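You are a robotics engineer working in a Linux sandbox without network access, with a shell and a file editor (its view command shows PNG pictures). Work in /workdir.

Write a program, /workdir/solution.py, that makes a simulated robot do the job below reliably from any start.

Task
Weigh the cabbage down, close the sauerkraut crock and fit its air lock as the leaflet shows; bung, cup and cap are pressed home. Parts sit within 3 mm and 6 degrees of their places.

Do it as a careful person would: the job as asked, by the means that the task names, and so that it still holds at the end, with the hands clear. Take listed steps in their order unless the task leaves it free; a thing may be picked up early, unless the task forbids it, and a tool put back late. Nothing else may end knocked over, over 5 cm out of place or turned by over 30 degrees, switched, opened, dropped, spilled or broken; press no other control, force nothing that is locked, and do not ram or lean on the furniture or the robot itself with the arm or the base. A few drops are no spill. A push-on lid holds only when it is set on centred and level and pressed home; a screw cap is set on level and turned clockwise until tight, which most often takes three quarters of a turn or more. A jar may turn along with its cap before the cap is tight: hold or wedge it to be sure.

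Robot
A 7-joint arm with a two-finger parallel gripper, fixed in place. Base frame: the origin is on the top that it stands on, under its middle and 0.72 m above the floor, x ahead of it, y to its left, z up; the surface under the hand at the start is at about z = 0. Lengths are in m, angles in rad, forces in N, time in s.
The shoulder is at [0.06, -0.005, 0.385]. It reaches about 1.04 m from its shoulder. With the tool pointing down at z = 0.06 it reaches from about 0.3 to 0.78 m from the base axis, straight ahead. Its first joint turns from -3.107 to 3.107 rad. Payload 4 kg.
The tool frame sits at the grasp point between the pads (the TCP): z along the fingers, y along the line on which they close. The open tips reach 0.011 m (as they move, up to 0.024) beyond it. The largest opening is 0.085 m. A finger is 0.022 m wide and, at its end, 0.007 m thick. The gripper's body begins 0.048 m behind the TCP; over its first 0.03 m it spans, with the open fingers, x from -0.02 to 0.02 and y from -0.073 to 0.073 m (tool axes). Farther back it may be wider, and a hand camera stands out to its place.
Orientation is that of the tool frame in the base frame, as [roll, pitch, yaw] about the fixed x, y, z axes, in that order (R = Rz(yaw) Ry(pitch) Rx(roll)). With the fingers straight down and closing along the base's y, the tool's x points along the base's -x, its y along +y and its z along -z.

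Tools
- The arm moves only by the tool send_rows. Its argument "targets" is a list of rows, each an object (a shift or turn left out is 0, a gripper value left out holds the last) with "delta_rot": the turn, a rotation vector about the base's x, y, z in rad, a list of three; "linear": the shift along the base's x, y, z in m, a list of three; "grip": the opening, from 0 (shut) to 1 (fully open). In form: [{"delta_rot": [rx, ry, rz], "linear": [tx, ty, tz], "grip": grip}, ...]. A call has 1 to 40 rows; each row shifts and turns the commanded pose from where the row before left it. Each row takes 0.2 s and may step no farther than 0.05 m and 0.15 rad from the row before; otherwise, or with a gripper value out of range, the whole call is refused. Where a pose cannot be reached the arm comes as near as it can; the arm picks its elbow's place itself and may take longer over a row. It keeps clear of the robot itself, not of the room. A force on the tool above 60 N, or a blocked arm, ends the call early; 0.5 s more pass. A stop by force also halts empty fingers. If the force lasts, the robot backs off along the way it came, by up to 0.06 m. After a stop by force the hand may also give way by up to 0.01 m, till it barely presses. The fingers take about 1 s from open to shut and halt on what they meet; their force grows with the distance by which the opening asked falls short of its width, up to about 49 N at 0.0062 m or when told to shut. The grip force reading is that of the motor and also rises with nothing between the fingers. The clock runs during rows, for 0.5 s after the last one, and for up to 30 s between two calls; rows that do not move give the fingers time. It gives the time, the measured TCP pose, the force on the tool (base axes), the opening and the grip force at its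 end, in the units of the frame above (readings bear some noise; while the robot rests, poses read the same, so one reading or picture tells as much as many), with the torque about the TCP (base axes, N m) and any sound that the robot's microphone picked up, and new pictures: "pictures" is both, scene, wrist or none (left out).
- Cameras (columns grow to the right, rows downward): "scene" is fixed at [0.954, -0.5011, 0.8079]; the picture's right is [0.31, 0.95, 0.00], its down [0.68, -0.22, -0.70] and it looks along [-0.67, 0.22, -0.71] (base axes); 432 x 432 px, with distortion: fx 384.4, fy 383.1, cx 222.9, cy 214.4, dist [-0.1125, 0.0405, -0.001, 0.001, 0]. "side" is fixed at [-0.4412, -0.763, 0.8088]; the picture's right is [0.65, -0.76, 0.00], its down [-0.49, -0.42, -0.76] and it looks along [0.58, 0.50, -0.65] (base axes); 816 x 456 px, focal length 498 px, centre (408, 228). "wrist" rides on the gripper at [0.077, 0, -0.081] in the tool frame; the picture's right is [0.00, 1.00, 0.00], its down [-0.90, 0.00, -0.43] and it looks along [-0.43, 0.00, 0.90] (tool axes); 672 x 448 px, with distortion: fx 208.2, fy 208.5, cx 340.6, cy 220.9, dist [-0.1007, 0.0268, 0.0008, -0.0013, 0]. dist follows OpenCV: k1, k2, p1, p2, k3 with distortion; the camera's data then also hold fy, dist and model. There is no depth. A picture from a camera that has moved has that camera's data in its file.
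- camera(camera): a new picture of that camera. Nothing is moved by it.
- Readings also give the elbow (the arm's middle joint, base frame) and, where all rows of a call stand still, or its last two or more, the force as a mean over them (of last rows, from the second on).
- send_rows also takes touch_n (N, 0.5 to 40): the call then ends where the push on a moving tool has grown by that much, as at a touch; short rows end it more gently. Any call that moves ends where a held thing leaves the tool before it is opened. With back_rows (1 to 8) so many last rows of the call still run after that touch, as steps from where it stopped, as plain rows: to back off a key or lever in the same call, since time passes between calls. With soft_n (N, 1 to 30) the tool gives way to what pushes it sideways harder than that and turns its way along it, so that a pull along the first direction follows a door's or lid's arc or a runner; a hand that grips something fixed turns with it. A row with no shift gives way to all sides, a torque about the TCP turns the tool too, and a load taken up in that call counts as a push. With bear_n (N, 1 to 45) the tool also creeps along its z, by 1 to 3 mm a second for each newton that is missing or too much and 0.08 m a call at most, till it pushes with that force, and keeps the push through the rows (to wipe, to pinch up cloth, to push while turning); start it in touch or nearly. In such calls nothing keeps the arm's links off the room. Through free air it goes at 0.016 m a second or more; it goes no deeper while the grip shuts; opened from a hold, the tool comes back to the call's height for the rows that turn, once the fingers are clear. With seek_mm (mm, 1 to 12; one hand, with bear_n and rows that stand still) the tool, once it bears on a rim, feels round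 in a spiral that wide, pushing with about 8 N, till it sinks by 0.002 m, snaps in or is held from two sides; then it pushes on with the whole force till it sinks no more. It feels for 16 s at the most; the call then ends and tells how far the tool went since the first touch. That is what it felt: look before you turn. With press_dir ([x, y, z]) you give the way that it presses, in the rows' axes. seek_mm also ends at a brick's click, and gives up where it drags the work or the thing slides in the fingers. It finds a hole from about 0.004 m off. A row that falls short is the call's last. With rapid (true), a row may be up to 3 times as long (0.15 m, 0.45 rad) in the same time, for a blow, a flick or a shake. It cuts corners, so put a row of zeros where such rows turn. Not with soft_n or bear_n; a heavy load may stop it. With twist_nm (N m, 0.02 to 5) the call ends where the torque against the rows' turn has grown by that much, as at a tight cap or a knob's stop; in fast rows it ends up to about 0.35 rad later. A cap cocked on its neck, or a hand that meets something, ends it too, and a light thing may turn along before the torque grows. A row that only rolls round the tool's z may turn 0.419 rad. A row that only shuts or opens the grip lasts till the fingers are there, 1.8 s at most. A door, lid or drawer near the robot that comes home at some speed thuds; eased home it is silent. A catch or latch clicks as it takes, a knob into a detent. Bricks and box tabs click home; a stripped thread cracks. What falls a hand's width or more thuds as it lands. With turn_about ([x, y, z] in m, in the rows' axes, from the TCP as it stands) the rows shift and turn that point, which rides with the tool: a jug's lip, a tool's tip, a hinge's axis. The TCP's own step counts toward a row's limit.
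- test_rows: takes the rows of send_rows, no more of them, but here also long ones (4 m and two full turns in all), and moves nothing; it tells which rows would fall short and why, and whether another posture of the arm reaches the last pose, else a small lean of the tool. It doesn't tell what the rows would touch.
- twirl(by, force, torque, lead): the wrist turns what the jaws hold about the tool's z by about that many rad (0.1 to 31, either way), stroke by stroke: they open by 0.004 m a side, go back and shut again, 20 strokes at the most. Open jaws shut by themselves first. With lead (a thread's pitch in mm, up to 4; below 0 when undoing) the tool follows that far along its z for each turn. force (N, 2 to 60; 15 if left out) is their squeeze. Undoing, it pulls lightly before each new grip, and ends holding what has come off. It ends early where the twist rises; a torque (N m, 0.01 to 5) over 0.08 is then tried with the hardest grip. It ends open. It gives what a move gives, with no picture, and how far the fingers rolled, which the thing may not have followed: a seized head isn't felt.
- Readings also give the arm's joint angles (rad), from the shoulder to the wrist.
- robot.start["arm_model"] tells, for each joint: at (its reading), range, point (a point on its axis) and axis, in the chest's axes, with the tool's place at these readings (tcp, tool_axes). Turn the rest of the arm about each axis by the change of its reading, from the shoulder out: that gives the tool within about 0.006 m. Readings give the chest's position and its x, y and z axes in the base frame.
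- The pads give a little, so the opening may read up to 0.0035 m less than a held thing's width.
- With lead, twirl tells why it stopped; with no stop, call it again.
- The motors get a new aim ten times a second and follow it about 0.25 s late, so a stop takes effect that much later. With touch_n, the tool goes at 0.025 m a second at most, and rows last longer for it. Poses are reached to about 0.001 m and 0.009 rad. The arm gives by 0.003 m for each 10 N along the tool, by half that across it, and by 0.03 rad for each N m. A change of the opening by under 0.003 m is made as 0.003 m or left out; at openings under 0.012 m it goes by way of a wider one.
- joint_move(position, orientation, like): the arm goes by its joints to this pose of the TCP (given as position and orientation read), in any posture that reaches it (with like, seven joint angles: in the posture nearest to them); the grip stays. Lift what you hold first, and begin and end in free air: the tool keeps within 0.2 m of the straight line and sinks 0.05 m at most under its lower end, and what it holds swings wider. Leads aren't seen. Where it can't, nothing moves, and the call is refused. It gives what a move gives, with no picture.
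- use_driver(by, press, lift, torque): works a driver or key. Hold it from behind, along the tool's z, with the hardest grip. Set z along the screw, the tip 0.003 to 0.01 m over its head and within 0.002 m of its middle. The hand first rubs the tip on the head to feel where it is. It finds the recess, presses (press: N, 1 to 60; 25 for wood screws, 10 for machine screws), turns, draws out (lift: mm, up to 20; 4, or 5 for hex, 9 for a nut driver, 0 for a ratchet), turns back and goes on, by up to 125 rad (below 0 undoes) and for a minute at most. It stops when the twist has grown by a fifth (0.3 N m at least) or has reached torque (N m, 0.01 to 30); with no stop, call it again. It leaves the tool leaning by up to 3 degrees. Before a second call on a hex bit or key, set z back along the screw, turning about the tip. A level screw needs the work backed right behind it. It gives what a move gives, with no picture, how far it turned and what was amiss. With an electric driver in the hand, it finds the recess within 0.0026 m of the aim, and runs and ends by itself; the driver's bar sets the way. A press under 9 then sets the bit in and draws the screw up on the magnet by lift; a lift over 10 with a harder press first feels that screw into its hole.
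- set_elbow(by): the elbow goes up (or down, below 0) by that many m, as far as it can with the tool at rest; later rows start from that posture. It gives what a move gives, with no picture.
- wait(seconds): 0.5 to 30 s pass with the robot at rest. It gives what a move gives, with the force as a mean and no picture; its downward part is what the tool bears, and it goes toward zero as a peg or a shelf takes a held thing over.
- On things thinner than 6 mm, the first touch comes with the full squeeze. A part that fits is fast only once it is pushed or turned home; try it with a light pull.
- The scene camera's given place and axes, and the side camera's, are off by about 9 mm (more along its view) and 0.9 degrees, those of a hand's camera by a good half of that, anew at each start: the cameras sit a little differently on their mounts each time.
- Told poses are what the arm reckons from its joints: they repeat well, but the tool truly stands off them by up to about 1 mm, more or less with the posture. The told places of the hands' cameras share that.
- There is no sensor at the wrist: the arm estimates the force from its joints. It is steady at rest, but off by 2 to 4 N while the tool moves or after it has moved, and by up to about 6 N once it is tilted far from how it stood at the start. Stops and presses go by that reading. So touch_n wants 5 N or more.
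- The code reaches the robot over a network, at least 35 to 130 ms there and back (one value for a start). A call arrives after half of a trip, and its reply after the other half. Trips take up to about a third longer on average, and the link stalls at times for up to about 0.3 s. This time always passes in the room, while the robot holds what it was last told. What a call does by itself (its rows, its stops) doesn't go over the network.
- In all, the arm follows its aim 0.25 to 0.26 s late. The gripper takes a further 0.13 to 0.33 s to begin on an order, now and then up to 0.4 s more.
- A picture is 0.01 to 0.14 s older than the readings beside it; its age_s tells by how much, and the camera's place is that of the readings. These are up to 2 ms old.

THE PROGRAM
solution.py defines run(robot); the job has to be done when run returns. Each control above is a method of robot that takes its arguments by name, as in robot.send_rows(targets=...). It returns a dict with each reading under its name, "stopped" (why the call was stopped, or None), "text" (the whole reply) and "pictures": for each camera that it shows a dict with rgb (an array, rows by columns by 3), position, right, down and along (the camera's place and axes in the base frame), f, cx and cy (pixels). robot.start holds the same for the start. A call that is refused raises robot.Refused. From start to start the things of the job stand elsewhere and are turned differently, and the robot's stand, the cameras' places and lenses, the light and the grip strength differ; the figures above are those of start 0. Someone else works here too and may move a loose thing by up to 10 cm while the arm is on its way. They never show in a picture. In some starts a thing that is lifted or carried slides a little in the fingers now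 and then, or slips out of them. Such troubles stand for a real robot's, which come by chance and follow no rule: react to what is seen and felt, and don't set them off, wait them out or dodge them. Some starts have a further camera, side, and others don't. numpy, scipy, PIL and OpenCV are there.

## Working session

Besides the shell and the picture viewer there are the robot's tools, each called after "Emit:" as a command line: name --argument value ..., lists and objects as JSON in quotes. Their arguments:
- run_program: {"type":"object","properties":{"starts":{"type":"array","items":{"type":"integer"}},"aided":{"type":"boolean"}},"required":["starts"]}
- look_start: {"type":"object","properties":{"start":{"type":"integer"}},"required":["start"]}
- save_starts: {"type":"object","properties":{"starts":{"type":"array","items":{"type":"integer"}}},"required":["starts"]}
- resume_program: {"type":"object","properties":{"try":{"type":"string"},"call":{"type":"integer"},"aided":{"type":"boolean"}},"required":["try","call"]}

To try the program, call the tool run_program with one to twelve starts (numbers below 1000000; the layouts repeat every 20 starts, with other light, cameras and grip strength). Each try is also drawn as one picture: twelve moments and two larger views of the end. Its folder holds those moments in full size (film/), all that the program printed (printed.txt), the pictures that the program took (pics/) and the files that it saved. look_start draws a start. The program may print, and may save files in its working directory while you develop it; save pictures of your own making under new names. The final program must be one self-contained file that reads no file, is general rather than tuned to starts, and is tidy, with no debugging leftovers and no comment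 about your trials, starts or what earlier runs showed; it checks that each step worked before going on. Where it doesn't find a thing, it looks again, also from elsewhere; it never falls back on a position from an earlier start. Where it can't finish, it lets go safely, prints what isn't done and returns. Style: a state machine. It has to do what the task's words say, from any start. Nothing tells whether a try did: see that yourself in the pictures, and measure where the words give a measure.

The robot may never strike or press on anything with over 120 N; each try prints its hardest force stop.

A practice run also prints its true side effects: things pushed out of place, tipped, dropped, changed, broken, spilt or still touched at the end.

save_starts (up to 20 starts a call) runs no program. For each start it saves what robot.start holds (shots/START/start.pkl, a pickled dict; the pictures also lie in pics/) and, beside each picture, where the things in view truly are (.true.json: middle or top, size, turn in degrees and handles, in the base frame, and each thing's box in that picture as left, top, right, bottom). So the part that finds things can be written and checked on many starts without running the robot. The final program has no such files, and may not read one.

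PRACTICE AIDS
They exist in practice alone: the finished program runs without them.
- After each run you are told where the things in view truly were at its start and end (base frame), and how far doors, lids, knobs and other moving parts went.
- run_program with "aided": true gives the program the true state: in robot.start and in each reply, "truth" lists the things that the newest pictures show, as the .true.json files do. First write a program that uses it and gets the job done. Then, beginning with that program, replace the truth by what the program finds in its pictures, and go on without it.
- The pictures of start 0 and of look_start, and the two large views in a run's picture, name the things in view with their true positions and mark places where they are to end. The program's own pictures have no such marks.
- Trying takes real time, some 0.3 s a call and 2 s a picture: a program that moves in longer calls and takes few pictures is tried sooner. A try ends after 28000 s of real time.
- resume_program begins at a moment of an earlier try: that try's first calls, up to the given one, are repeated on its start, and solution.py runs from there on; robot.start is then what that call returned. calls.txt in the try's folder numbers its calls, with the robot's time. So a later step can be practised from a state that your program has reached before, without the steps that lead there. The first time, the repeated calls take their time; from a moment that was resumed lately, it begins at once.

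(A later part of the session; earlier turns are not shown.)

```bash
cd /workdir && cat src/s4_arm.py src/s5_plan.py
```

```text
# --------------------------------------------------------------------------
# Room to move in
# --------------------------------------------------------------------------

CAMERA_PLACE = np.array([0.077, 0, -0.081])
TALLEST_LOOSE_PART = BOARD_TOP + LID.shape.height


@cache
def hand_points(gap_mm):
    """Points on the fingers, the gripper's body, the cameras and the wrist (tool frame)."""
    blocks = finger_blocks(gap_mm * MM)
    blocks.append(grid((0.04, 0.095), (-0.025, 0.025), (-0.11, -0.07)).reshape(-1, 3))
    blocks.append(grid((0.03, 0.08), (-0.05, 0.05), (-0.21, -0.14)).reshape(-1, 3))
    lines = [spaced(start, end, 9 * MM) for block in blocks for start, end in itertools.combinations(block, 2)]
    rings = [0.052 * heading(angle * DEG) - back * Z
             for angle in range(0, 360, 12) for back in np.arange(0.075, 0.38, 0.02)]
    return np.vstack([*blocks, *lines, rings])


class Terrain:
    """A height map of the known things, with the space behind the board kept clear."""

    CELL = 2 * MM
    LOW, HIGH = np.array([-0.6, -0.8]), np.array([0.9, 0.4])

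    def __init__(self, things):
        x, y = np.moveaxis(grid(*(np.arange(self.LOW[i], self.HIGH[i], self.CELL) for i in (0, 1))), -1, 0)
        leaflet_and_sill = np.clip(1.3 * (y + 0.1), 0, 0.42)
        robot_foot = 0.11 * ((np.abs(x) < 0.17) & (y > -0.11))
        worktop = 0.42 * (x < -0.42)
        self.height = np.maximum.reduce([leaflet_and_sill, robot_foot, worktop]).astype(np.float32)
        for thing in things:
            skin = apply(thing.pose, thing.kind.shape.skin)
            np.maximum.at(self.height, self.cells(skin), skin[:, 2].astype(np.float32))
        self.widened = {}

    def cells(self, points):
        index = ((points[..., :2] - self.LOW) / self.CELL + 0.5).astype(int)
        return tuple(np.moveaxis(np.clip(index, 0, np.array(self.height.shape) - 1), -1, 0))

    def clearance(self, points, margin):
        """The least height of the points over everything within the margin to their sides."""
        if margin not in self.widened:
            size = 2 * round(margin / self.CELL) + 1
            self.widened[margin] = cv2.dilate(self.height, cv2.getStructuringElement(cv2.MORPH_ELLIPSE, (size, size)))
        return (points[:, 2] - self.widened[margin][self.cells(points)]).min()

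    def crowding(self, points):
        """A cost that grows as things stand closer to the points; infinite if they are in the way."""
        for margin, cost in ((14 * MM, 0), (8 * MM, 0.4), (4 * MM, 1.2), (2 * MM, 3)):
            if self.clearance(points, margin) > 0.5 * MM:
                return cost
        return np.inf

    def headway(self, points):
        """How far the points must rise to travel safely."""
        return max(0, 0.02 - self.clearance(points, 22 * MM), TALLEST_LOOSE_PART + 0.012 - points[:, 2].min())

    def free_spots(self, near, count):
        """Roomy places on the board in easy reach, the best first."""
        bare = ndimage.binary_closing(np.abs(self.height - BOARD_TOP) < 3 * MM)
        places = grid(np.arange(-0.3, 0.6, 0.02), np.arange(-0.5, -0.1, 0.02), [BOARD_TOP]).reshape(-1, 3)
        room = ndimage.distance_transform_edt(bare, self.CELL)[self.cells(places)]
        merit = (np.minimum(room, 0.09) - 0.05 * np.linalg.norm(places - near, axis=1)
                 - 0.25 * np.abs(np.linalg.norm(places - SHOULDER * (1, 1, 0), axis=1) - 0.46))
        best = []
        for place in places[np.argsort(-merit)]:
            if len(best) < count and all(np.linalg.norm(place - other) > 0.1 for other in best):
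                best.append(place)
        return best


# --------------------------------------------------------------------------
# The arm
# --------------------------------------------------------------------------

SHOULDER = np.array([0.06, 0, 0.385])
UPPER_ARM, FOREARM, HAND = 0.4208, 0.3143, 0.3095
JOINT_LIMITS = np.array([3.05, 2.2, 3.05, 2.53, 3.05, 2.04, 3.05])
JOINT_MARGINS = np.array([0.1, 0.1, 0.1, 0.012, 0.2, 0.12, 0.2])
TRAVEL_LEAN = 20 * DEG


class Trouble(Exception):
    """A step did not go as planned."""


def wrapped(angles):
    return (angles + np.pi) % (2 * np.pi) - np.pi


def zyz_angles(axes):
    """Both sets of turns about z, y and z that give the axes."""
    first, second = bearing(axes[:, 2]), np.arccos(np.clip(axes[2, 2], -1, 1))
    third = bearing((turn(-Y * second) @ turn(-Z * first) @ axes)[:, 0])
    return np.array([first, second, third]), wrapped(np.array([first + np.pi, -second, third + np.pi]))


def lean_of(tool):
    """The level rotation vector that leans the fingers from straight down to where they point."""
    return unit(np.cross(-Z, tool[:3, 2])) * (np.pi - tilt(tool))


def postures(tool):
    """The (cost, joint angles) of the elbow-up postures that reach a tool pose."""
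    wrist = tool[:3, 3] - HAND * tool[:3, 2] - SHOULDER
    span = np.linalg.norm(wrist)
    if not 0.2 < span < UPPER_ARM + FOREARM - 0.012:
        return
    bend = np.arccos((span ** 2 - UPPER_ARM ** 2 - FOREARM ** 2) / (2 * UPPER_ARM * FOREARM))
    pitch = np.arccos(wrist[2] / span) - np.arctan2(FOREARM * np.sin(bend), UPPER_ARM + FOREARM * np.cos(bend))
    swivels = around(45 * DEG, 15 * DEG) if np.pi - tilt(tool) > TRAVEL_LEAN + DEG else [0]
    for swivel in swivels:
        upper = turn(unit(wrist) * swivel) @ turn(Z * bearing(wrist)) @ turn(Y * pitch)
        shoulder = min(zyz_angles(upper), key=lambda angles: abs(angles[2])) * (1, 1, -1)
        for angles in zyz_angles((upper @ turn(Y * bend)).T @ tool[:3, :3] * (-1, -1, 1)):
            joints = np.array([*shoulder, bend, *angles * (-1, 1, -1)])
            spare = JOINT_LIMITS - np.abs(joints)
            if np.all(spare > JOINT_MARGINS):
                cramped = np.maximum(0, 0.5 - spare[4:]).sum() + max(0, 0.25 - joints[5])
                yield 1.5 * swivel ** 2 + 0.3 * joints[4] ** 2 + 0.02 * joints[6] ** 2 + 2 * cramped, joints


def strain(tool):
    """The cost of the easiest posture for a tool pose; infinite if it is out of reach."""
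    return min((cost for cost, _ in postures(tool)), default=np.inf)


def straightened(tool):
    """The tool pose with its lean cut down to the one that the hand travels with."""
    lean = lean_of(tool)
    return turned(tool, -unit(lean) * max(0, np.linalg.norm(lean) - TRAVEL_LEAN), tool[:3, 3])


def way_between(start, end):
    """Poses along a straight line; the hand turns the way round that its last joint allows."""
    def coordinates(tool):
        lean, outward = lean_of(tool), bearing(tool[:3, 3] - HAND * tool[:3, 2] - SHOULDER)
        return np.array([*tool[:3, 3], *lean, outward + wrapped(bearing(turn(-lean) @ tool[:3, 0]) - outward)])

    first, last = coordinates(start), coordinates(end)
    count = int(max(np.linalg.norm((last - first)[:3]) / 0.03, np.linalg.norm((last - first)[3:]) / 0.13)) + 2
    return [turned(pointing_down(row[:3], row[6]), row[3:6], row[:3]) for row in np.linspace(first, last, count)]


class Arm:
    """Moves the robot, and raises Trouble when a move is cut short or the held part is lost."""

    def __init__(self, robot):
        self.robot, self.reading = robot, robot.start
        self.mount = Mount()
        self.terrain = Terrain([])
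        self.held = None    # the part in the fingers, posed in the tool frame
        self.asked_gap = FULL_GAP
        self.snapped = False

    @property
    def pose(self):
        return pose_at(self.reading["position"], Rotation.from_euler("xyz", self.reading["orientation"]).as_matrix())

    @property
    def gap(self):
        return self.reading["finger_gap"]

    @property
    def push(self):
        return self.reading["wrist_force"][2]

    @property
    def gripping(self):
        return self.gap > self.asked_gap + 0.4 * MM and self.reading["finger_force"] > 3

    def note(self, reading):
        self.reading = reading
        self.snapped |= any(sound in str(reading.get("heard")) for sound in ("snap", "click"))
        if self.held and not self.gripping:
            lost, self.held = self.held, None
            raise Trouble(f"the {lost.kind.name} slipped out of the fingers")

    def send(self, rows, **options):
        self.note(self.robot.send_rows(targets=rows, **options))

    def outline(self, tool):
        """Points on the hand and the held part, with the tool at a pose."""
        points = hand_points(round(self.gap / MM))
        if self.held:
            points = np.vstack([points, apply(self.held.pose, self.held.kind.shape.points)])
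        return apply(tool, points)

    def look(self):
        self.send([{}], pictures="wrist")
        return View(self.reading["pictures"]["wrist"], self.pose, self.gap, self.mount)

    def grip(self, gap):
        self.held, self.asked_gap = None, min(gap, FULL_GAP)
        if abs(self.gap - self.asked_gap) > 0.5 * MM:
            self.send([{"grip": float(self.asked_gap / FULL_GAP)}])

    def follow(self, poses, step=0.04, **options):
        """Goes straight from pose to pose; tells whether it got to the end without a stop."""
        rows = []
        for start, end in itertools.pairwise([self.pose, *poses]):
            shift, spin = end[:3, 3] - start[:3, 3], turn_between(start, end)
            count = int(max(np.linalg.norm(shift) / step, np.linalg.norm(spin) / 0.145)) + 1
            rows += [{"linear": (shift / count).tolist(), "delta_rot": (spin / count).tolist()}] * count
        for first in range(0, len(rows), 40):
            self.send(rows[first:first + 40], **options)
            if self.reading["stopped"]:
                return False
        return True

    def is_at(self, tool):
        return (np.linalg.norm(tool[:3, 3] - self.pose[:3, 3]) < 5 * MM
                and np.linalg.norm(turn_between(self.pose, tool)) < 2.5 * DEG)

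    def settle(self, tool):
        """Trims away the small error that a move leaves."""
        for _ in range(4):
            error = (tool[:3, 3] - self.pose[:3, 3]) * (1, 1, 0.6)
            if np.linalg.norm(error) < 0.4 * MM and np.linalg.norm(turn_between(self.pose, tool)) < 0.6 * DEG:
                return
            self.follow([blend(self.pose, tool, 0.85)], 5 * MM)

    def lower(self, tool, step=4.5 * MM):
        """Moves to a pose unless the hand touches something first; tells whether it did."""
        return not self.follow([tool], step, touch_n=8)

    def rise(self, height):
        if height > 2 * MM:
            self.follow([shifted(self.pose, Z * height)], 0.025)

    def bear(self, force, **options):
        """Pushes down with a force, then takes the push off again."""
        self.send([{}] * 6, bear_n=force, press_dir=[0, 0, -1], **options)
        self.unload()

    def unload(self):
        give = (0.14 + 0.14 * self.pose[2, 2] ** 2) * MM
        for _ in range(5):
            if self.push > 6:
                self.send([{"linear": [0, 0, float(give * (self.push - 2))]}])

    def move_joints(self, tool, like):
        """Goes to a pose in the posture nearest to the given one, if the arm finds a way."""
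        axes = tool[:3, :3]
        yaw = bearing(axes[:, 0])
        rest = turn(-Z * yaw) @ axes
        angles = np.array([np.arctan2(-rest[1, 2], rest[1, 1]), np.arctan2(-rest[2, 0], rest[0, 0]), yaw])
        try:
            self.note(self.robot.joint_move(position=tool[:3, 3].tolist(), orientation=angles.tolist(),
                                            like=like.tolist()))
        except self.robot.Refused:
            pass

    def swing(self, tool):
        """Turns the hand about the TCP, high enough and in stages, into the easiest posture."""
        start = self.pose
        shares = np.linspace(0, 1, int(np.linalg.norm(turn_between(start, tool)) / (36 * DEG)) + 2)
        lift = max(self.terrain.headway(self.outline(blend(start, tool, share))) for share in shares) + 0.015
        self.rise(lift)
        start, tool = shifted(start, Z * lift), shifted(tool, Z * lift)
        first = np.array(self.reading["joint angles"])
        _, last = min(postures(tool), key=lambda option: option[0], default=(0, first))
        for share in shares[1:]:
            self.move_joints(blend(start, tool, share), first + share * (last - first))
            if self.reading["stopped"]:
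                break
        if not self.is_at(tool):
            raise Trouble("the arm could not swing the hand round")

    def travel(self, target):
        """Goes over everything in the way to a pose, or to the lowest safe pose above it."""
        if np.pi - tilt(self.pose) > TRAVEL_LEAN + 3 * DEG or self.twisted():
            self.swing(straightened(self.pose))
        way = way_between(self.pose, straightened(target))
        heights = np.array([tool[2, 3] + self.terrain.headway(self.outline(tool)) for tool in way])
        last = heights[-1]
        heights = np.minimum(np.maximum.accumulate(heights), np.maximum.accumulate(heights[::-1])[::-1])
        apart = np.abs(np.arange(len(way))[:, None] - np.arange(len(way)))
        heights = (heights - 0.035 * np.maximum(apart - 1, 0)).max(1)
        poses = [shifted(tool, Z * (height - tool[2, 3])) for tool, height in zip(way + way[-1:], [*heights, last])]
        if not self.follow([poses[0], *poses[:-1], *poses[-2:]], 0.048) or not self.is_at(poses[-1]):
            raise Trouble("the arm did not get where it was sent")
        if np.pi - tilt(target) > TRAVEL_LEAN:
            self.swing(pose_at(poses[-1][:3, 3], target[:3, :3]))

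    def twisted(self):
        """Whether elbow or wrist have wandered far from the easiest posture."""
        joints = np.array(self.reading["joint angles"])
        _, easiest = min(postures(self.pose), key=lambda option: option[0], default=(0, joints))
        return np.abs(joints - easiest).max() > 0.8


# --------------------------------------------------------------------------
# Choosing grasps and viewpoints
# --------------------------------------------------------------------------

FINGER_ROOM = 14 * MM
STEEPEST_PICK = 62 * DEG


@dataclass
class Transfer:
    """One pick and place of a part."""
    cost: float
    pick: np.ndarray    # the tool's pose when it takes the part
    goal: np.ndarray    # the part's pose when it is let go
    final: bool         # whether that is its seat, not a rest on the board


def open_gap(kind):
    return kind.handling.width * MM + FINGER_ROOM


def grasp_pose(kind, lean, side):
    """The tool's pose in the part's frame; the fingers close along the part's y."""
    handling = kind.handling
    axes = turn(Z * side * DEG) @ turn(Y * lean * DEG) @ np.diag([1.0, -1, -1])
    back = tip_reach(handling.width * MM) - handling.depth * MM
    return pose_at(np.array(handling.pinch) * MM - back * axes[:, 2], axes)


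def spun(kind, pose):
    """The poses of a part that differ only by a turn about its own axis."""
    if not kind.round:
        return [pose]
    level = bearing(pose[2, :3]) if np.sin(tilt(pose)) > 0.05 else 0
    return [pose @ pose_at(axes=turn(Z * (level + angle * DEG))) for angle in range(0, 360, 15)]


def best_spin(kind, pose, grasp, terrain, whim, seated=False):
    """The (cost, part pose) at which the hand is best off with a grasp; seats are known to have room."""
    best = np.inf, pose
    for option in spun(kind, pose):
        tool = option @ grasp
        lean = np.pi - tilt(tool)
        if seated:
            cost = terrain.crowding(apply(tool, hand_points(0)[hand_points(0)[:, 2] < -0.065]))
        elif lean < STEEPEST_PICK:
            cost = lean ** 2 + terrain.crowding(apply(tool, hand_points(round(open_gap(kind) / MM))))
        else:
            continue
        cost += whim()
        if cost < best[0]:
            cost += (strain(tool) + strain(shifted(tool, 0.08 * Z))) / 2
            best = min(best, (cost, option), key=lambda pair: pair[0])
    return best


def rests(kind, spot):
    """The poses in which a part can be left on the board at a spot."""
    tilts = [] if kind is CUP else [np.eye(3)]
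    if kind.lying:
        tilts += [turn(heading(angle * DEG) * kind.lying * DEG) for angle in range(0, 360, 45)]
    elif not kind.round:
        tilts += [turn(Z * angle * DEG) for angle in (90, 180, 270)]
    return [standing_at(kind, spot, axes) for axes in tilts]


def plan_transfer(part, seat, terrain, whim):
    """The way straight to the seat or else the first of up to two rests that turn the part over."""
    kind = part.kind
    sides = (0, 180) if any(kind.handling.pinch[:2]) else (0,)
    fitting = list(itertools.product(kind.handling.leans, sides))
    turning = fitting + [(lean, 0) for lean in range(-170, 181, 10) if kind.lying]
    if kind is CUP:
        turning = [(lean, 0) for lean, _ in turning if abs(lean) >= 80]
    poses = [part.pose, seat]

    @cache
    def stance(index, hold):
        return best_spin(kind, poses[index], grasp_pose(kind, *hold), terrain, whim, seated=index == 1)

    def transfer(start, end):
        holds = [hold for hold in (fitting if end == 1 else turning) if stance(start, hold)[0] < np.inf]
        options = [Transfer(stance(start, hold)[0] + stance(end, hold)[0],
                            stance(start, hold)[1] @ grasp_pose(kind, *hold), stance(end, hold)[1], end == 1)
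                   for hold in holds]
        return min(options, key=lambda option: option.cost, default=Transfer(np.inf, None, None, False))

    direct = transfer(0, 1)
    if direct.cost < np.inf:
        return direct
    for spot in terrain.free_spots(part.middle, 3):
        stops = range(len(poses), len(poses) + len(rests(kind, spot)))
        poses += rests(kind, spot)
        finish = {stop: transfer(stop, 1).cost for stop in stops}
        onward = {stop: min(finish[stop], *(3 + transfer(stop, other).cost + finish[other] for other in stops))
                  for stop in stops}
        best = min(stops, key=lambda stop: transfer(0, stop).cost + onward[stop])
        if transfer(0, best).cost + onward[best] < np.inf:
            return transfer(0, best)
    raise Trouble(f"there is no way to take hold of the {kind.name} as it lies")


def viewpoints(place, radius, arm, screens, whim):
    """Two tool poses from which the camera sees a place closely and from different sides."""
    ring = place + radius * np.array([heading(angle * DEG) for angle in range(0, 360, 30)])
    outward = bearing(place - SHOULDER)
    beyond_reach = max(0, np.linalg.norm((place - SHOULDER)[:2]) - 0.69)
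    options = []
    for angle, back in itertools.product(around(150 * DEG, 30 * DEG), (0, 0.03)):
        over = place + (0.05 + 0.3 * radius) * Z + back * heading(outward + angle)
        tool = turned(pointing_down(over, outward + angle), heading(outward - np.pi / 2) * beyond_reach / HAND, place)
        lift = arm.terrain.headway(arm.outline(tool))
        tool = shifted(tool, lift * Z)
        hidden = sum(screen.hides(ring, apply(tool, CAMERA_PLACE)).mean() for screen in screens)
        options.append((10 * (lift + back) + 4 * hidden + strain(tool) + whim(), angle, tool))
    now = wrapped(bearing(arm.pose[:3, 0]) - outward)
    pairs = [(first[0] + second[0] + 0.05 * abs(first[1] - now), first[2], second[2])
             for first, second in itertools.permutations(options, 2) if 100 < abs(first[1] - second[1]) / DEG < 140]
    return min(pairs, key=lambda pair: pair[0])[1:]
```

```bash
cd /workdir && cat src/s6_job.py; cat dev/core.py dev/show.py dev/t0.py dev/t1.py
```

```text
# --------------------------------------------------------------------------
# The job, as a state machine
# --------------------------------------------------------------------------

WORK_AREA = np.array([-0.38, -0.54]), np.array([0.76, -0.07])
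SWEEPS = (  # x of each stop, y, z, the side of the camera
    ((0.55, 0.33, 0.1, -0.13), -0.31, 0.34, -90 * DEG),
    ((0.6, 0.42, 0.26, 0.03, -0.18), -0.28, 0.27, -70 * DEG),
    ((0.55, 0.38, 0.2, 0.0, -0.15), -0.36, 0.3, -115 * DEG))
MOST_SETBACKS = 8   # for each part
MOST_RESTS = 6


class State(Enum):
    SURVEY = auto()
    LOCATE = auto()
    GRASP = auto()
    CARRY = auto()
    SET_DOWN = auto()
    INSERT = auto()
    PRESS = auto()
    INSPECT = auto()
    RECOVER = auto()
    LEAVE = auto()
    END = auto()


def sideways(first, second):
    return np.linalg.norm((first - second)[:2])


class Job:
    """Each state's method does one step, checks it and returns the next state."""

    def __init__(self, robot):
        self.arm = Arm(robot)
        self.crock = self.board = None
        self.loose = []     # things seen on the board or table
        self.fitted = []    # parts in their seats, in the leaflet's order
        self.leads = []     # places at which to look for the next part
        self.part = self.transfer = None
        self.views = []
        self.sweeps = self.setbacks = self.rests = 0
        self.chance = np.random.default_rng(0)

    def run(self):
        state = State.SURVEY
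        while state is not State.END:
            try:
                state = getattr(self, state.name.lower())()
            except (Trouble, self.arm.robot.Refused) as trouble:
                print(f"{state.name.lower()}: {trouble}")
                self.setbacks += 1
                if state is State.LEAVE:
                    break
                state = State.RECOVER if self.setbacks < MOST_SETBACKS else State.LEAVE
        missing = [kind.name for kind in LEAFLET_ORDER[len(self.fitted):]]
        print("Not done: " + ", ".join(missing) if missing else "The crock is closed and its air lock is fitted.")

    # ---- what the states share

    @property
    def kind(self):
        return LEAFLET_ORDER[len(self.fitted)]

    def whim(self):
        """A little noise on the planner's costs, so that a retry goes about it differently."""
        return self.chance.uniform(0, 0.3 * min(self.setbacks, 4))

    def fitted_part(self, kind):
        return next((thing for thing in self.fitted if thing.kind is kind), None)

    def map_terrain(self, *further):
        things = [self.board, self.crock, *self.loose, *self.fitted, *further]
        self.arm.terrain = Terrain([thing for thing in things if thing])

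    def seat(self, index):
        """The pose in which the leaflet's part of this index belongs."""
        kind = LEAFLET_ORDER[index]
        base = self.fitted_part(LID) if kind in AIR_LOCK else self.crock
        axes = self.crock.pose[:3, :3]
        if kind is WEIGHT:
            first = self.fitted_part(WEIGHT)
            side = first.pose[:3, 1] * (1 if index == LEAFLET_ORDER.index(WEIGHT) else -1) if first else Y
            axes = axes if axes[:, 1] @ side > 0 else turn(Z * np.pi) @ axes
        return pose_at(base.pose[:3, 3] + kind.handling.seat * MM * Z, axes)

    def look_from(self, tools):
        views = []
        for tool in tools:
            self.arm.travel(tool)
            views.append(self.arm.look())
        return views

    def look_at_crock(self, angles, top):
        place = self.crock.pose[:3, 3] * (1, 1, 0) + max(0.235, top + 0.04) * Z
        outward = bearing(place - SHOULDER)
        if wrapped(bearing(self.arm.pose[:3, 0]) - outward) > 0:
            angles = angles[::-1]
        return self.look_from(pointing_down(place, outward + angle * DEG) for angle in angles)

    def clear_hand(self):
        """Lifts the empty hand straight up, out of everything, and opens it."""
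        arm = self.arm
        if arm.gap < open_gap(self.kind) and arm.terrain.headway(arm.outline(arm.pose)) > 0 and arm.gripping:
            arm.grip(open_gap(self.kind))
        arm.rise(arm.terrain.headway(np.vstack([arm.outline(arm.pose), apply(arm.pose, hand_points(85))])))
        arm.grip(FULL_GAP)

    def let_go(self):
        """Opens the fingers a little, notes where the part was left and clears the hand."""
        arm = self.arm
        self.part = Thing(self.kind, arm.pose @ arm.held.pose)
        arm.grip(max(arm.gap, self.kind.handling.width * MM) + 11 * MM)
        self.leads = [self.part.middle]
        self.map_terrain(self.part)
        self.clear_hand()

    # ---- finding things

    def survey(self):
        """Sweeps the camera over the table and notes where everything is."""
        stops, y, z, yaw = SWEEPS[self.sweeps % len(SWEEPS)]
        self.sweeps += 1
        if self.arm.pose[0, 3] < np.mean(stops):
            stops = stops[::-1]
        self.arm.grip(FULL_GAP)
        views = self.look_from(pointing_down((x, y, z), yaw) for x in stops)
        if self.board:
            self.follow_crock(views)
        else:
            self.first_bearings(views)
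        wanted = [*LEAFLET_ORDER[len(self.fitted):], STAND]
        self.loose = [thing for kind in dict.fromkeys(wanted)
                      for thing in detect(kind, views, *WORK_AREA, [self.crock], wanted.count(kind))]
        self.map_terrain()
        self.leads = [thing.middle for thing in self.loose if thing.kind is self.kind]
        guesses = [spot + 0.015 * Z for spot in spots(self.kind, views, *WORK_AREA, BOARD_TOP, 3)]
        self.leads += [place for place in [*guesses[:1], self.crock.middle, *guesses[1:]]
                       if all(sideways(place, lead) > 0.04 for lead in self.leads)]
        return State.LOCATE

    def first_bearings(self, views):
        """Finds crock and board, and calibrates the camera on the fingers and the large parts."""
        calibrate_on_pads(views)
        crocks = detect(CROCK, views, *WORK_AREA, tries=3)
        if not crocks:
            raise Trouble("the crock is not in sight")
        self.crock = crocks[0]
        self.map_terrain()
        landmarks = [thing for kind in (LID, DISC, GASKET) for thing in detect(kind, views, *WORK_AREA, crocks)]
        close = self.look_at_crock((-120, 0, 120), 0)
        calibrate_on_things(crocks + landmarks, views + close, crocks)
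        self.crock = recognise(CROCK, self.crock.pose[:3, 3], close, (), False)
        self.board = find_board(views, self.crock)

    def follow_crock(self, views):
        """Finds the crock again, with all that is in it, if it has been moved."""
        top = self.fitted_part(LID) or self.crock
        found = [identify(top.kind, spot, views, ()) for spot in spots(top.kind, views, *WORK_AREA, top.pose[2, 3], 4)]
        now = distinct([fit(top, views, LEVEL), *filter(None, found)])[0]
        if sideways(now.middle, top.middle) > 3 * MM:
            shift = (now.middle - top.middle) * (1, 1, 0)
            for thing in [self.crock, *self.fitted]:
                thing.pose = shifted(thing.pose, shift)
            self.map_terrain()
            self.measure_crock(self.look_at_crock((-60, 60), 0))

    def measure_crock(self, views, *further):
        """Measures the lid afresh, or the crock while it has none."""
        top = self.fitted_part(LID) or self.crock
        screens = [thing for thing in [*self.fitted, *further] if thing is not top]
        now = fit(top, views, LEVEL * (1, 1, 1, 1, 1, 0), screens)
        if now.support < 0.8 * top.kind.looks.support:
            raise Trouble(f"the {top.kind.name} is not where it was")
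        top.pose = now.pose

    def locate(self):
        """Looks closely at the next lead, and measures the part if it is there."""
        if not self.leads:
            raise Trouble(f"the {self.kind.name} is not where it was looked for")
        kind, place = self.kind, self.leads.pop(0)
        if sideways(place, self.crock.middle) < 0.07:
            found = self.locate_on_crock()
        else:
            place = place * (1, 1, 0) + min(place[2], 0.035) * Z
            self.views = self.look_from(viewpoints(place, kind.shape.radius, self.arm, [self.crock], self.whim))
            found = identify(kind, place * (1, 1, 0) + BOARD_TOP * Z, self.views, [self.crock])
            if not found or found.support < kind.looks.support + 0.2:
                nearby = detect(kind, self.views, place - 0.15, place + 0.15, [self.crock], tries=3)
                found = next(iter(distinct([*filter(None, [found]), *nearby])), None)
            self.loose = [thing for thing in self.loose if thing.kind is not kind
                          or (kind is WEIGHT and sideways(thing.middle, (found.middle if found else place)) > 0.03)]
            if found and sideways(found.middle, place) > 0.025:
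                self.leads.insert(0, found.middle)
                return State.LOCATE
        if not found:
            return State.LOCATE
        if np.sin(tilt(found.pose)) < np.sin(7 * DEG) and kind.lying:
            found = fit(levelled(found), self.views, LEVEL, [self.crock], (3, 2, 2))
        self.part = found
        return State.GRASP

    def locate_on_crock(self):
        """Looks for the part at any height in or on the crock."""
        kind, centre = self.kind, self.crock.middle
        top = max(apply(thing.pose, thing.kind.shape.points)[:, 2].max() for thing in [self.crock, *self.fitted])
        self.views = self.look_at_crock((-60, 60), top + kind.shape.height)
        floors = np.arange(min(self.seat(len(self.fitted))[2, 3], 0.175), top + 0.012, 0.02)
        found = [identify(kind, spot, self.views, [self.crock], askew=True) for floor in floors
                 for spot in spots(kind, self.views, centre - 0.08, centre + 0.08, floor, 1)]
        found = [thing for thing in filter(None, found)
                 if all(np.linalg.norm(thing.middle - other.middle) > 0.012 for other in self.fitted
                        if other.kind is kind)]
        return next(iter(distinct(found)), None)

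    # ---- moving parts

    def grasp(self):
        """Lowers the open fingers round the part, sees that it is still there, and grips it."""
        arm, part, handling = self.arm, self.part, self.kind.handling
        self.leads = [part.middle]
        self.map_terrain()
        self.transfer = plan_transfer(part, self.seat(len(self.fitted)), arm.terrain, self.whim)
        pick = self.transfer.pick
        self.map_terrain(part)
        arm.grip(open_gap(self.kind))
        arm.travel(pick)
        if arm.lower(pick) and arm.pose[2, 3] > pick[2, 3] + 2 * MM:
            raise Trouble(f"the fingers met something on their way down to the {self.kind.name}")
        arm.settle(pick)
        view = arm.look()
        seen = fit(part, [view], LEVEL * 0.05, [self.crock], (3, 2, 2))
        if seen.support < 0.7 * self.kind.looks.support:
            raise Trouble(f"the {self.kind.name} is no longer between the fingers")
        arm.grip((handling.width - handling.squeeze) * MM)
        if not arm.gripping or not -6 < arm.gap / MM - handling.width < 7:
            arm.grip(open_gap(self.kind))
            raise Trouble(f"the fingers did not close on the {self.kind.name}")
        off_plan = (inverse(arm.pose) @ pick)[:3, 3] * (1, 0, 1)
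        arm.held = Thing(self.kind, shifted(inverse(pick) @ part.pose, off_plan))
        self.map_terrain()
        return State.CARRY

    def tool_at_goal(self):
        """The tool pose that puts the held part at its goal, with the least turn from the plan."""
        return self.transfer.goal @ inverse(self.arm.held.pose)

    def carry(self):
        return State.END


def run(robot):
    Job(robot).run()
import glob,os,sys,time,pickle
for _f in sorted(glob.glob('/workdir/src/s[1-9]*.py')): exec(compile(open(_f).read(),_f,'exec'))
import show
np.set_printoptions(suppress=True,linewidth=200,precision=2)
def draw(v,things,size=400,screens=(),span=None,label=''):
    E=[v.expected_edges(t,screens) for t in things]; uv=v.project(apply(things[0].pose,things[0].kind.shape.points)) if things[0].kind is not PADS else E[0][1]
    c=(uv.max(0)+uv.min(0))/2; w=span or min(672,(uv.max(0)-uv.min(0)).max()*1.3); z=size/w
    im=cv2.resize(show.crop(v.picture['rgb'],*c,w,w,z,label),(size,size))
    for P,uv,n,l in E:
        if len(P):
            for q,e in zip((uv-c+w/2)*z,v.nearest_edges(uv,n,2)): cv2.circle(im,tuple(np.round(q*8).astype(int).tolist()),8,(0,255,0) if abs(e)<1 else (255,0,255),-1,cv2.LINE_AA,3)
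    return im
import cv2,numpy as np,pickle
def grid(L,cols,out='v/a.png'):
    L=list(L)
    while len(L)%cols: L.append(np.zeros_like(L[0]))
    cv2.imwrite('/workdir/'+out,np.vstack([np.hstack(L[i:i+cols]) for i in range(0,len(L),cols)]))
def load(run,n):
    r,l=pickle.load(open(f'/workdir/runs/{run}/{n}.pkl','rb')); return r['pictures']['wrist'],l,r.get('truth')
def crop(rgb,cx,cy,w,h,z,label=''):
    M=np.array([[z,0,-(cx-w/2)*z],[0,z,-(cy-h/2)*z]],float)
    im=cv2.warpAffine(np.ascontiguousarray(rgb[...,::-1]),M,(int(w*z),int(h*z)),flags=cv2.INTER_CUBIC)
    return cv2.putText(im,label,(4,16),0,0.55,(0,255,255),1)
from core import *
def mk(run,n,m):
    p,l,t=show.load(run,n); v=View(p,pose_at(l['position'],Rotation.from_euler('xyz',l['orientation']).as_matrix()),l['finger_gap'],m); v.truth=t; return v
def err(th,views):
    T=[t for v in views for t in v.truth if t['name'].split()[-1]==th.kind.name.split()[-1]]
    if not T: return str(th.middle*1e3)
    t=min(T,key=lambda t:np.linalg.norm(t['centre']-th.middle)); return f"{((th.middle-t['centre'])*1e3).round(1)} T{tilt(th.pose)/DEG:.0f}/{t['tilt']} s{th.support:.2f}"
from core import *
def mk(run,n,m):
    p,l,t=show.load(run,n); v=View(p,pose_at(l['position'],Rotation.from_euler('xyz',l['orientation']).as_matrix()),l['finger_gap'],m); v.truth=t; return v
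def err(th,views):
    T=[t for v in views for t in v.truth if t['name'].split()[-1]==th.kind.name.split()[-1]]
    if not T: return str(th.middle*1e3)
    t=min(T,key=lambda t:np.linalg.norm(t['centre']-th.middle)); return f"{((th.middle-t['centre'])*1e3).round(1)} T{tilt(th.pose)/DEG:.0f}/{t['tilt']} s{th.support:.2f}"
for s in sys.argv[1:]:
    run=f'004_start{s}';m=Mount();t0=time.time(); S=[mk(run,f'survey{i}',m) for i in range(4)]
    calibrate_on_pads(S); print(s,'pads',m.error[:3,3]*1e3,'ref',np.load(f'../runs/{run}/he2.npy'))
    lo,hi=(-0.33,-0.53),(0.73,-0.1)
    c=detect(CROCK,S,lo,hi,tries=2)[0]; known=[c]; print(err(c,S),time.time()-t0)
    for k in (LID,DISC,GASKET): known+=detect(k,S,lo,hi,known,tries=2)[:1]
    C=[mk(run,f'crock{i}',m) for i in range(4)]
    calibrate_on_things(known,S+C,[c]); print('cal',m.error[:3,3]*1e3,turn_between(np.eye(4),m.error)*1e3,err(c,S),bearing(c.pose[:3,0])/DEG,err(find_board(S,c),S),time.time()-t0)
    for k in (WEIGHT,CAP,BELL,STAND,BUNG,CUP):
        f=detect(k,S,lo,hi,known); known+=f[:1+(k is WEIGHT)]; print('  ',k.name,[err(t,S) for t in f],round(time.time()-t0))
    for th in known[1:]:
        n=th.kind.name.split()[-1]; F=sorted(glob.glob(f'../runs/{run}/{n}*_2.pkl'))
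        if not F: continue
        f=min(F,key=lambda f:abs(float(os.path.basename(f)[6:-6])-th.middle[0]) if n=='weight' else 0); b=os.path.basename(f)[:-6]
        Vs=[mk(run,b+x,m) for x in (('_2','_3') if os.path.exists(f[:-5]+'3.pkl') else ('_0','_1'))]
        print('   close',n,[err(t,Vs) for t in detect(th.kind,Vs,th.middle-0.11,th.middle+0.11,[k for k in known if k is not th],tries=2)])
```

```bash
cd /workdir && cat dev/lib.py dev/e4.py; ls runs/005_start6 runs/005_start6/film start0/pics
```

```text
import numpy as np, cv2, pickle, time
from scipy.spatial.transform import Rotation as Rot
CAM_P=np.array([0.077,0,-0.081]); CAM_A=np.array([-0.43,0,0.903])
def down(yaw):
    # tool x along yaw
    c,s=np.cos(yaw),np.sin(yaw)
    return np.array([[c,s,0],[s,-c,0],[0,0,-1.]])
class Arm:
    def __init__(s,robot):
        s.r=robot; s.last=robot.start; s.n=0
    @property
    def p(s): return np.array(s.last['position'])
    @property
    def R(s): return Rot.from_euler('xyz',s.last['orientation']).as_matrix()
    def rows(s,p,R,step=0.045,rs=0.14):
        d=np.array(p)-s.p; w=Rot.from_matrix(R@s.R.T).as_rotvec()
        n=int(max(1,np.ceil(np.linalg.norm(d)/step),np.ceil(np.linalg.norm(w)/rs)))
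        return [dict(linear=(d/n).tolist(),delta_rot=(w/n).tolist()) for i in range(n)]
    def move(s,p,R=None,grip=None,step=0.045,**k):
        rows=s.rows(p,s.R if R is None else R,step)
        if grip is not None: rows[0]['grip']=grip
        s.last=s.r.send_rows(targets=rows,**k)
        print('move',np.round(1000*(p-s.p),1),s.last['stopped'],s.last['joint angles'][2:4],s.last['time'],file=open('log.txt','a'))
        return s.last
    def jm(s,p,R,**k):
        try:
            s.last=s.r.joint_move(position=list(map(float,p)),orientation=Rot.from_matrix(R).as_euler('xyz').tolist(),**k)
        except s.r.Refused as e:
            print('refused',e); return None
        pass
        return s.last
    def snap(s,name,cam='wrist'):
        r=s.r.camera(camera=cam)
        pickle.dump((r,s.last),open(name+'.pkl','wb'))
        return r
def lookat(eye,target,right):
    a=np.array(target,float)-eye; a/=np.linalg.norm(a)
    y=np.array(right,float); y-=a*(y@a); y/=np.linalg.norm(y)
    d=np.cross(a,y)
    C=np.array([[0,1,0],[-0.903,0,-0.43],[-0.43,0,0.903]]).T
    R=Rot.from_matrix(np.array([y,d,a]).T@C.T).as_matrix()
    return np.array(eye)-R@CAM_P,R
class Kin:
    def __init__(s,st):
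        m=st['arm_model']; C=np.array(st['chest axes']).T; o=np.array(st['chest position'])
        s.q0=np.array(m['at']); s.lim=np.array(m['range'])
        s.pt=np.array(m['point'])@C.T+o; s.ax=np.array(m['axis'])@C.T; s.ax/=np.linalg.norm(s.ax,axis=1)[:,None]
        s.tcp=C@m['tcp']+o; s.R0=Rot.from_euler('xyz',st['orientation']).as_matrix()
    def fk(s,q):
        R=np.eye(3);t=np.zeros(3);P=[];A=[]
        for Q,p,a in zip(Rot.from_rotvec(s.ax*(q-s.q0)[:,None]).as_matrix(),s.pt,s.ax):
            P.append(R@p+t);A.append(R@a); t=t+R@(p-Q@p);R=R@Q
        return R@s.tcp+t,R@s.R0,np.array(P),np.array(A)
    def ik(s,p,R,q3=0.):
        w=p-0.31*R[:,2]; az=np.arctan2(w[1],w[0]-0.06); best=None
        for q5 in (0,-1.3,1.3):
          for q7 in (0,-2,2):
            q=np.array([az,0.5,q3,1.6,q5,1.0,q7])
            for i in range(40):
                x,Q,P,A=s.fk(q); e=np.r_[p-x,0.3*Rot.from_matrix(R@Q.T).as_rotvec()]
                if np.linalg.norm(e)<1e-4: break
                J=np.vstack([np.cross(A,x-P).T,0.3*A.T]); J[:,2]=0
                d=J.T@np.linalg.solve(J@J.T+1e-4*np.eye(6),e); q=np.clip(q+d*min(1,0.5/abs(d).max()),*s.lim.T)
            else: continue
            return q
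def go(A,K,p,R):
    q=K.ik(np.array(p),R)
    if q is None: print('no ik',p); return None
    return A.jm(p,R,like=q.tolist())
def tip(g): return np.sqrt(0.05715**2-(g/2-0.006)**2)-0.0368
def run(robot):
    A=Arm(robot);K=Kin(robot.start); F=open('out.txt','w')
    def P(*a): print(*a,file=F,flush=True)
    def tr(n): return [t for t in robot.camera(camera='wrist')['truth'] if t['name'].endswith(n)]
    def show(n,tag=''): P('  ',tag,n,[(t['centre'],t['yaw'],t['tilt']) for t in tr(n)])
    def rep(tag):
        r=A.last; P(tag,r['position'],r['wrist_force'],r['finger_gap'],r['finger_force'],r['stopped'],{k:v for k,v in r.items() if k not in robot.start and 'joints' not in k},r['time'])
    def rows(t,**k): A.last=robot.send_rows(targets=t,**k)
    def grip(g): rows([dict(grip=g/0.085)])
    D=down(-np.pi/2)
    go(A,K,[0.1,-0.31,0.34],D); c=np.array(tr('crock')[0]['centre'][:2]); ALL=robot.camera(camera='wrist')['truth']
    def where(n,i=0):
        t=[t for t in ALL if t['name'].endswith(n)][i]; A.move([*t['centre'][:2],0.33],D)
        return min(tr(n),key=lambda u:np.linalg.norm(np.subtract(u['centre'],t['centre'])))
    def pick(n,xy,zt,w,R,op,g=0):
        A.move([*xy,0.2],R,grip=op/0.085);A.move([*xy,0.1],R);z=0.012+zt+tip(w);A.move([*xy,z],R,step=0.02);A.move([*xy,z],R);A.snap(n+'_pre');grip(g);rep(n+' grip');A.snap(n+'_got')
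        A.move([*xy,0.33],R);rep('lifted');A.snap(n+'_held');show(n.strip('01'));return z-0.012
    def put(n,xy,z,R,op,deep=0.03):
        A.move([*xy,0.33],R);A.move([*xy,max(z,0.22)+0.01],R);A.snap(n+'_over');show(n.strip('01'));A.move([*xy,z],R,step=0.01);A.move([*xy,z],R);rep('above')
        A.move([*xy,z-deep],R,step=0.002,touch_n=8);rep('touch');show(n.strip('01'))
        if n in('bung','cap'):
            for f in (15,30,45):
                rows([{}]*5,bear_n=f);rep(f'bear{f}');show(n)
            rows([{}]);rep('zero');rows([dict(linear=[0,0,0.005])]);rep('up5');rows([dict(linear=[0,0,0.005])]);rep('up5')
        grip(op);rep('open');A.move([*xy,0.33],R);A.move([*c,0.33],D,grip=1);A.snap(n+'_done');show(n.strip('01'),'END')
    t=where('gasket');xy=t['centre'][:2];A.move([*xy,0.045],grip=0);A.move([*xy,0.02],step=0.001,touch_n=6);rep('board');rows([{}]*3);rep('zero')
    for i in range(3): rows([dict(linear=[0,0,0.001])]);rep('up1')
    A.move([*xy,0.3],grip=1)
    t=where('disc');h=pick('disc',t['centre'][:2],0.02,0.022,D,0.05);put('disc',c,0.125+h,D,0.04)
    for i,s in ((0,1),(1,-1)):
        t=where('weight',i);y=np.radians(t['yaw']);xy=t['centre'][:2]+0.005*np.array([-np.sin(y),np.cos(y)]);fl=np.sin(y)>0
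        h=pick(f'weight{i}',xy,0.024,0.014,down(y+np.pi*fl),0.04); R=down(np.pi*fl+(0 if s>0 else np.pi));A.move(A.p,D);put(f'weight{i}',c+[0,s*0.034],0.135+h,R,0.026)
    t=where('gasket');h=pick('gasket',t['centre'][:2]+np.array([0.065,0]),0.003,0.008,D,0.03);put('gasket',c+[0.065,0],0.175+h,D,0.02)
    t=where('lid');h=pick('lid',t['centre'][:2],0.029,0.039,D,0.07);put('lid',c,0.18+h,D,0.06,0.04)
    t=where('bung');h=pick('bung',t['centre'][:2],0.016,0.032,D,0.06);put('bung',c,0.218+h,D,0.05)
    # cup, with a level hand
    t=where('cup');y=np.radians(t['yaw']-90);u=np.array([np.cos(y),np.sin(y),0]);R=Rot.from_rotvec(np.cross(u,[0,0,1])*np.radians(4)).as_matrix()@down(y)
    xy=(t['centre']+u*0.003)[:2];go(A,K,[*xy,0.3],R);pick('cup',xy,0.008,0.034,R,0.06)
    off=A.R.T@(np.array(tr('cup')[0]['centre'])-A.p);P('off',off)
    a=np.array([-0.9,-0.436,0]);R=np.array([[0,0,1],np.cross(a,[0,0,1]),a]).T;xy=c-a[:2]*off[2]
    go(A,K,[*xy,0.36],R);rep('jm');P(A.last['joint angles']);A.move([*xy,0.263],R);A.move([*xy,0.263],R);A.snap('cup_over');show('cup');rep('above')
    A.move([*xy,0.22],R,step=0.002,touch_n=8);rep('touch');show('cup')
    for f in (15,30):
        rows([{}]*5,bear_n=f,press_dir=[0,0,-1],seek_mm=3);rep(f'seek{f}');show('cup')
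    rows([dict(linear=[0,0,0.004])]);rep('up');grip(0.07);A.move([*xy,0.38],R);go(A,K,[*c,0.36],D);A.move([*c,0.30],D);A.snap('cup_done');show('cup');grip(0)
    A.move([*c,0.27],D,step=0.002,touch_n=8);rep('touch');rows([{}]*5,bear_n=45);rep('bear');show('cup');A.move([*c,0.35],D,grip=1)
    t=where('bell');h=pick('bell',t['centre'][:2],0.026,0.026,D,0.05);put('bell',c,0.27+h,D,0.04,0.05)
    t=where('cap');h=pick('cap',t['centre'][:2],0.006,0.04,D,0.06);put('cap',c,0.272+h,D,0.06)
runs/005_start6:
bell_done.pkl
bell_got.pkl
bell_held.pkl
bell_over.pkl
bell_pre.pkl
bung_done.pkl
bung_got.pkl
bung_held.pkl
bung_over.pkl
bung_pre.pkl
calls.txt
cap_done.pkl
cap_got.pkl
cap_held.pkl
cap_over.pkl
cap_pre.pkl
cup_done.pkl
cup_got.pkl
cup_held.pkl
cup_over.pkl
cup_pre.pkl
disc_done.pkl
disc_got.pkl
disc_held.pkl
disc_over.pkl
disc_pre.pkl
film
film.png
gasket_done.pkl
gasket_got.pkl
gasket_held.pkl
gasket_over.pkl
gasket_pre.pkl
lid_done.pkl
lid_got.pkl
lid_held.pkl
lid_over.pkl
lid_pre.pkl
log.txt
out.txt
pics
printed.txt
solution.py
weight0_done.pkl
weight0_got.pkl
weight0_held.pkl
weight0_over.pkl
weight0_pre.pkl
weight1_done.pkl
weight1_got.pkl
weight1_held.pkl
weight1_over.pkl
weight1_pre.pkl

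runs/005_start6/film:
00_0s.png
01_19s.png
02_37s.png
03_62s.png
04_82s.png
05_99s.png
06_119s.png
07_144s.png
08_171s.png
09_214s.png
10_252s.png
11_293s.png

start0/pics:
000_scene.json
000_scene.png
000_side.json
000_side.png
000_wrist.json
000_wrist.png
```

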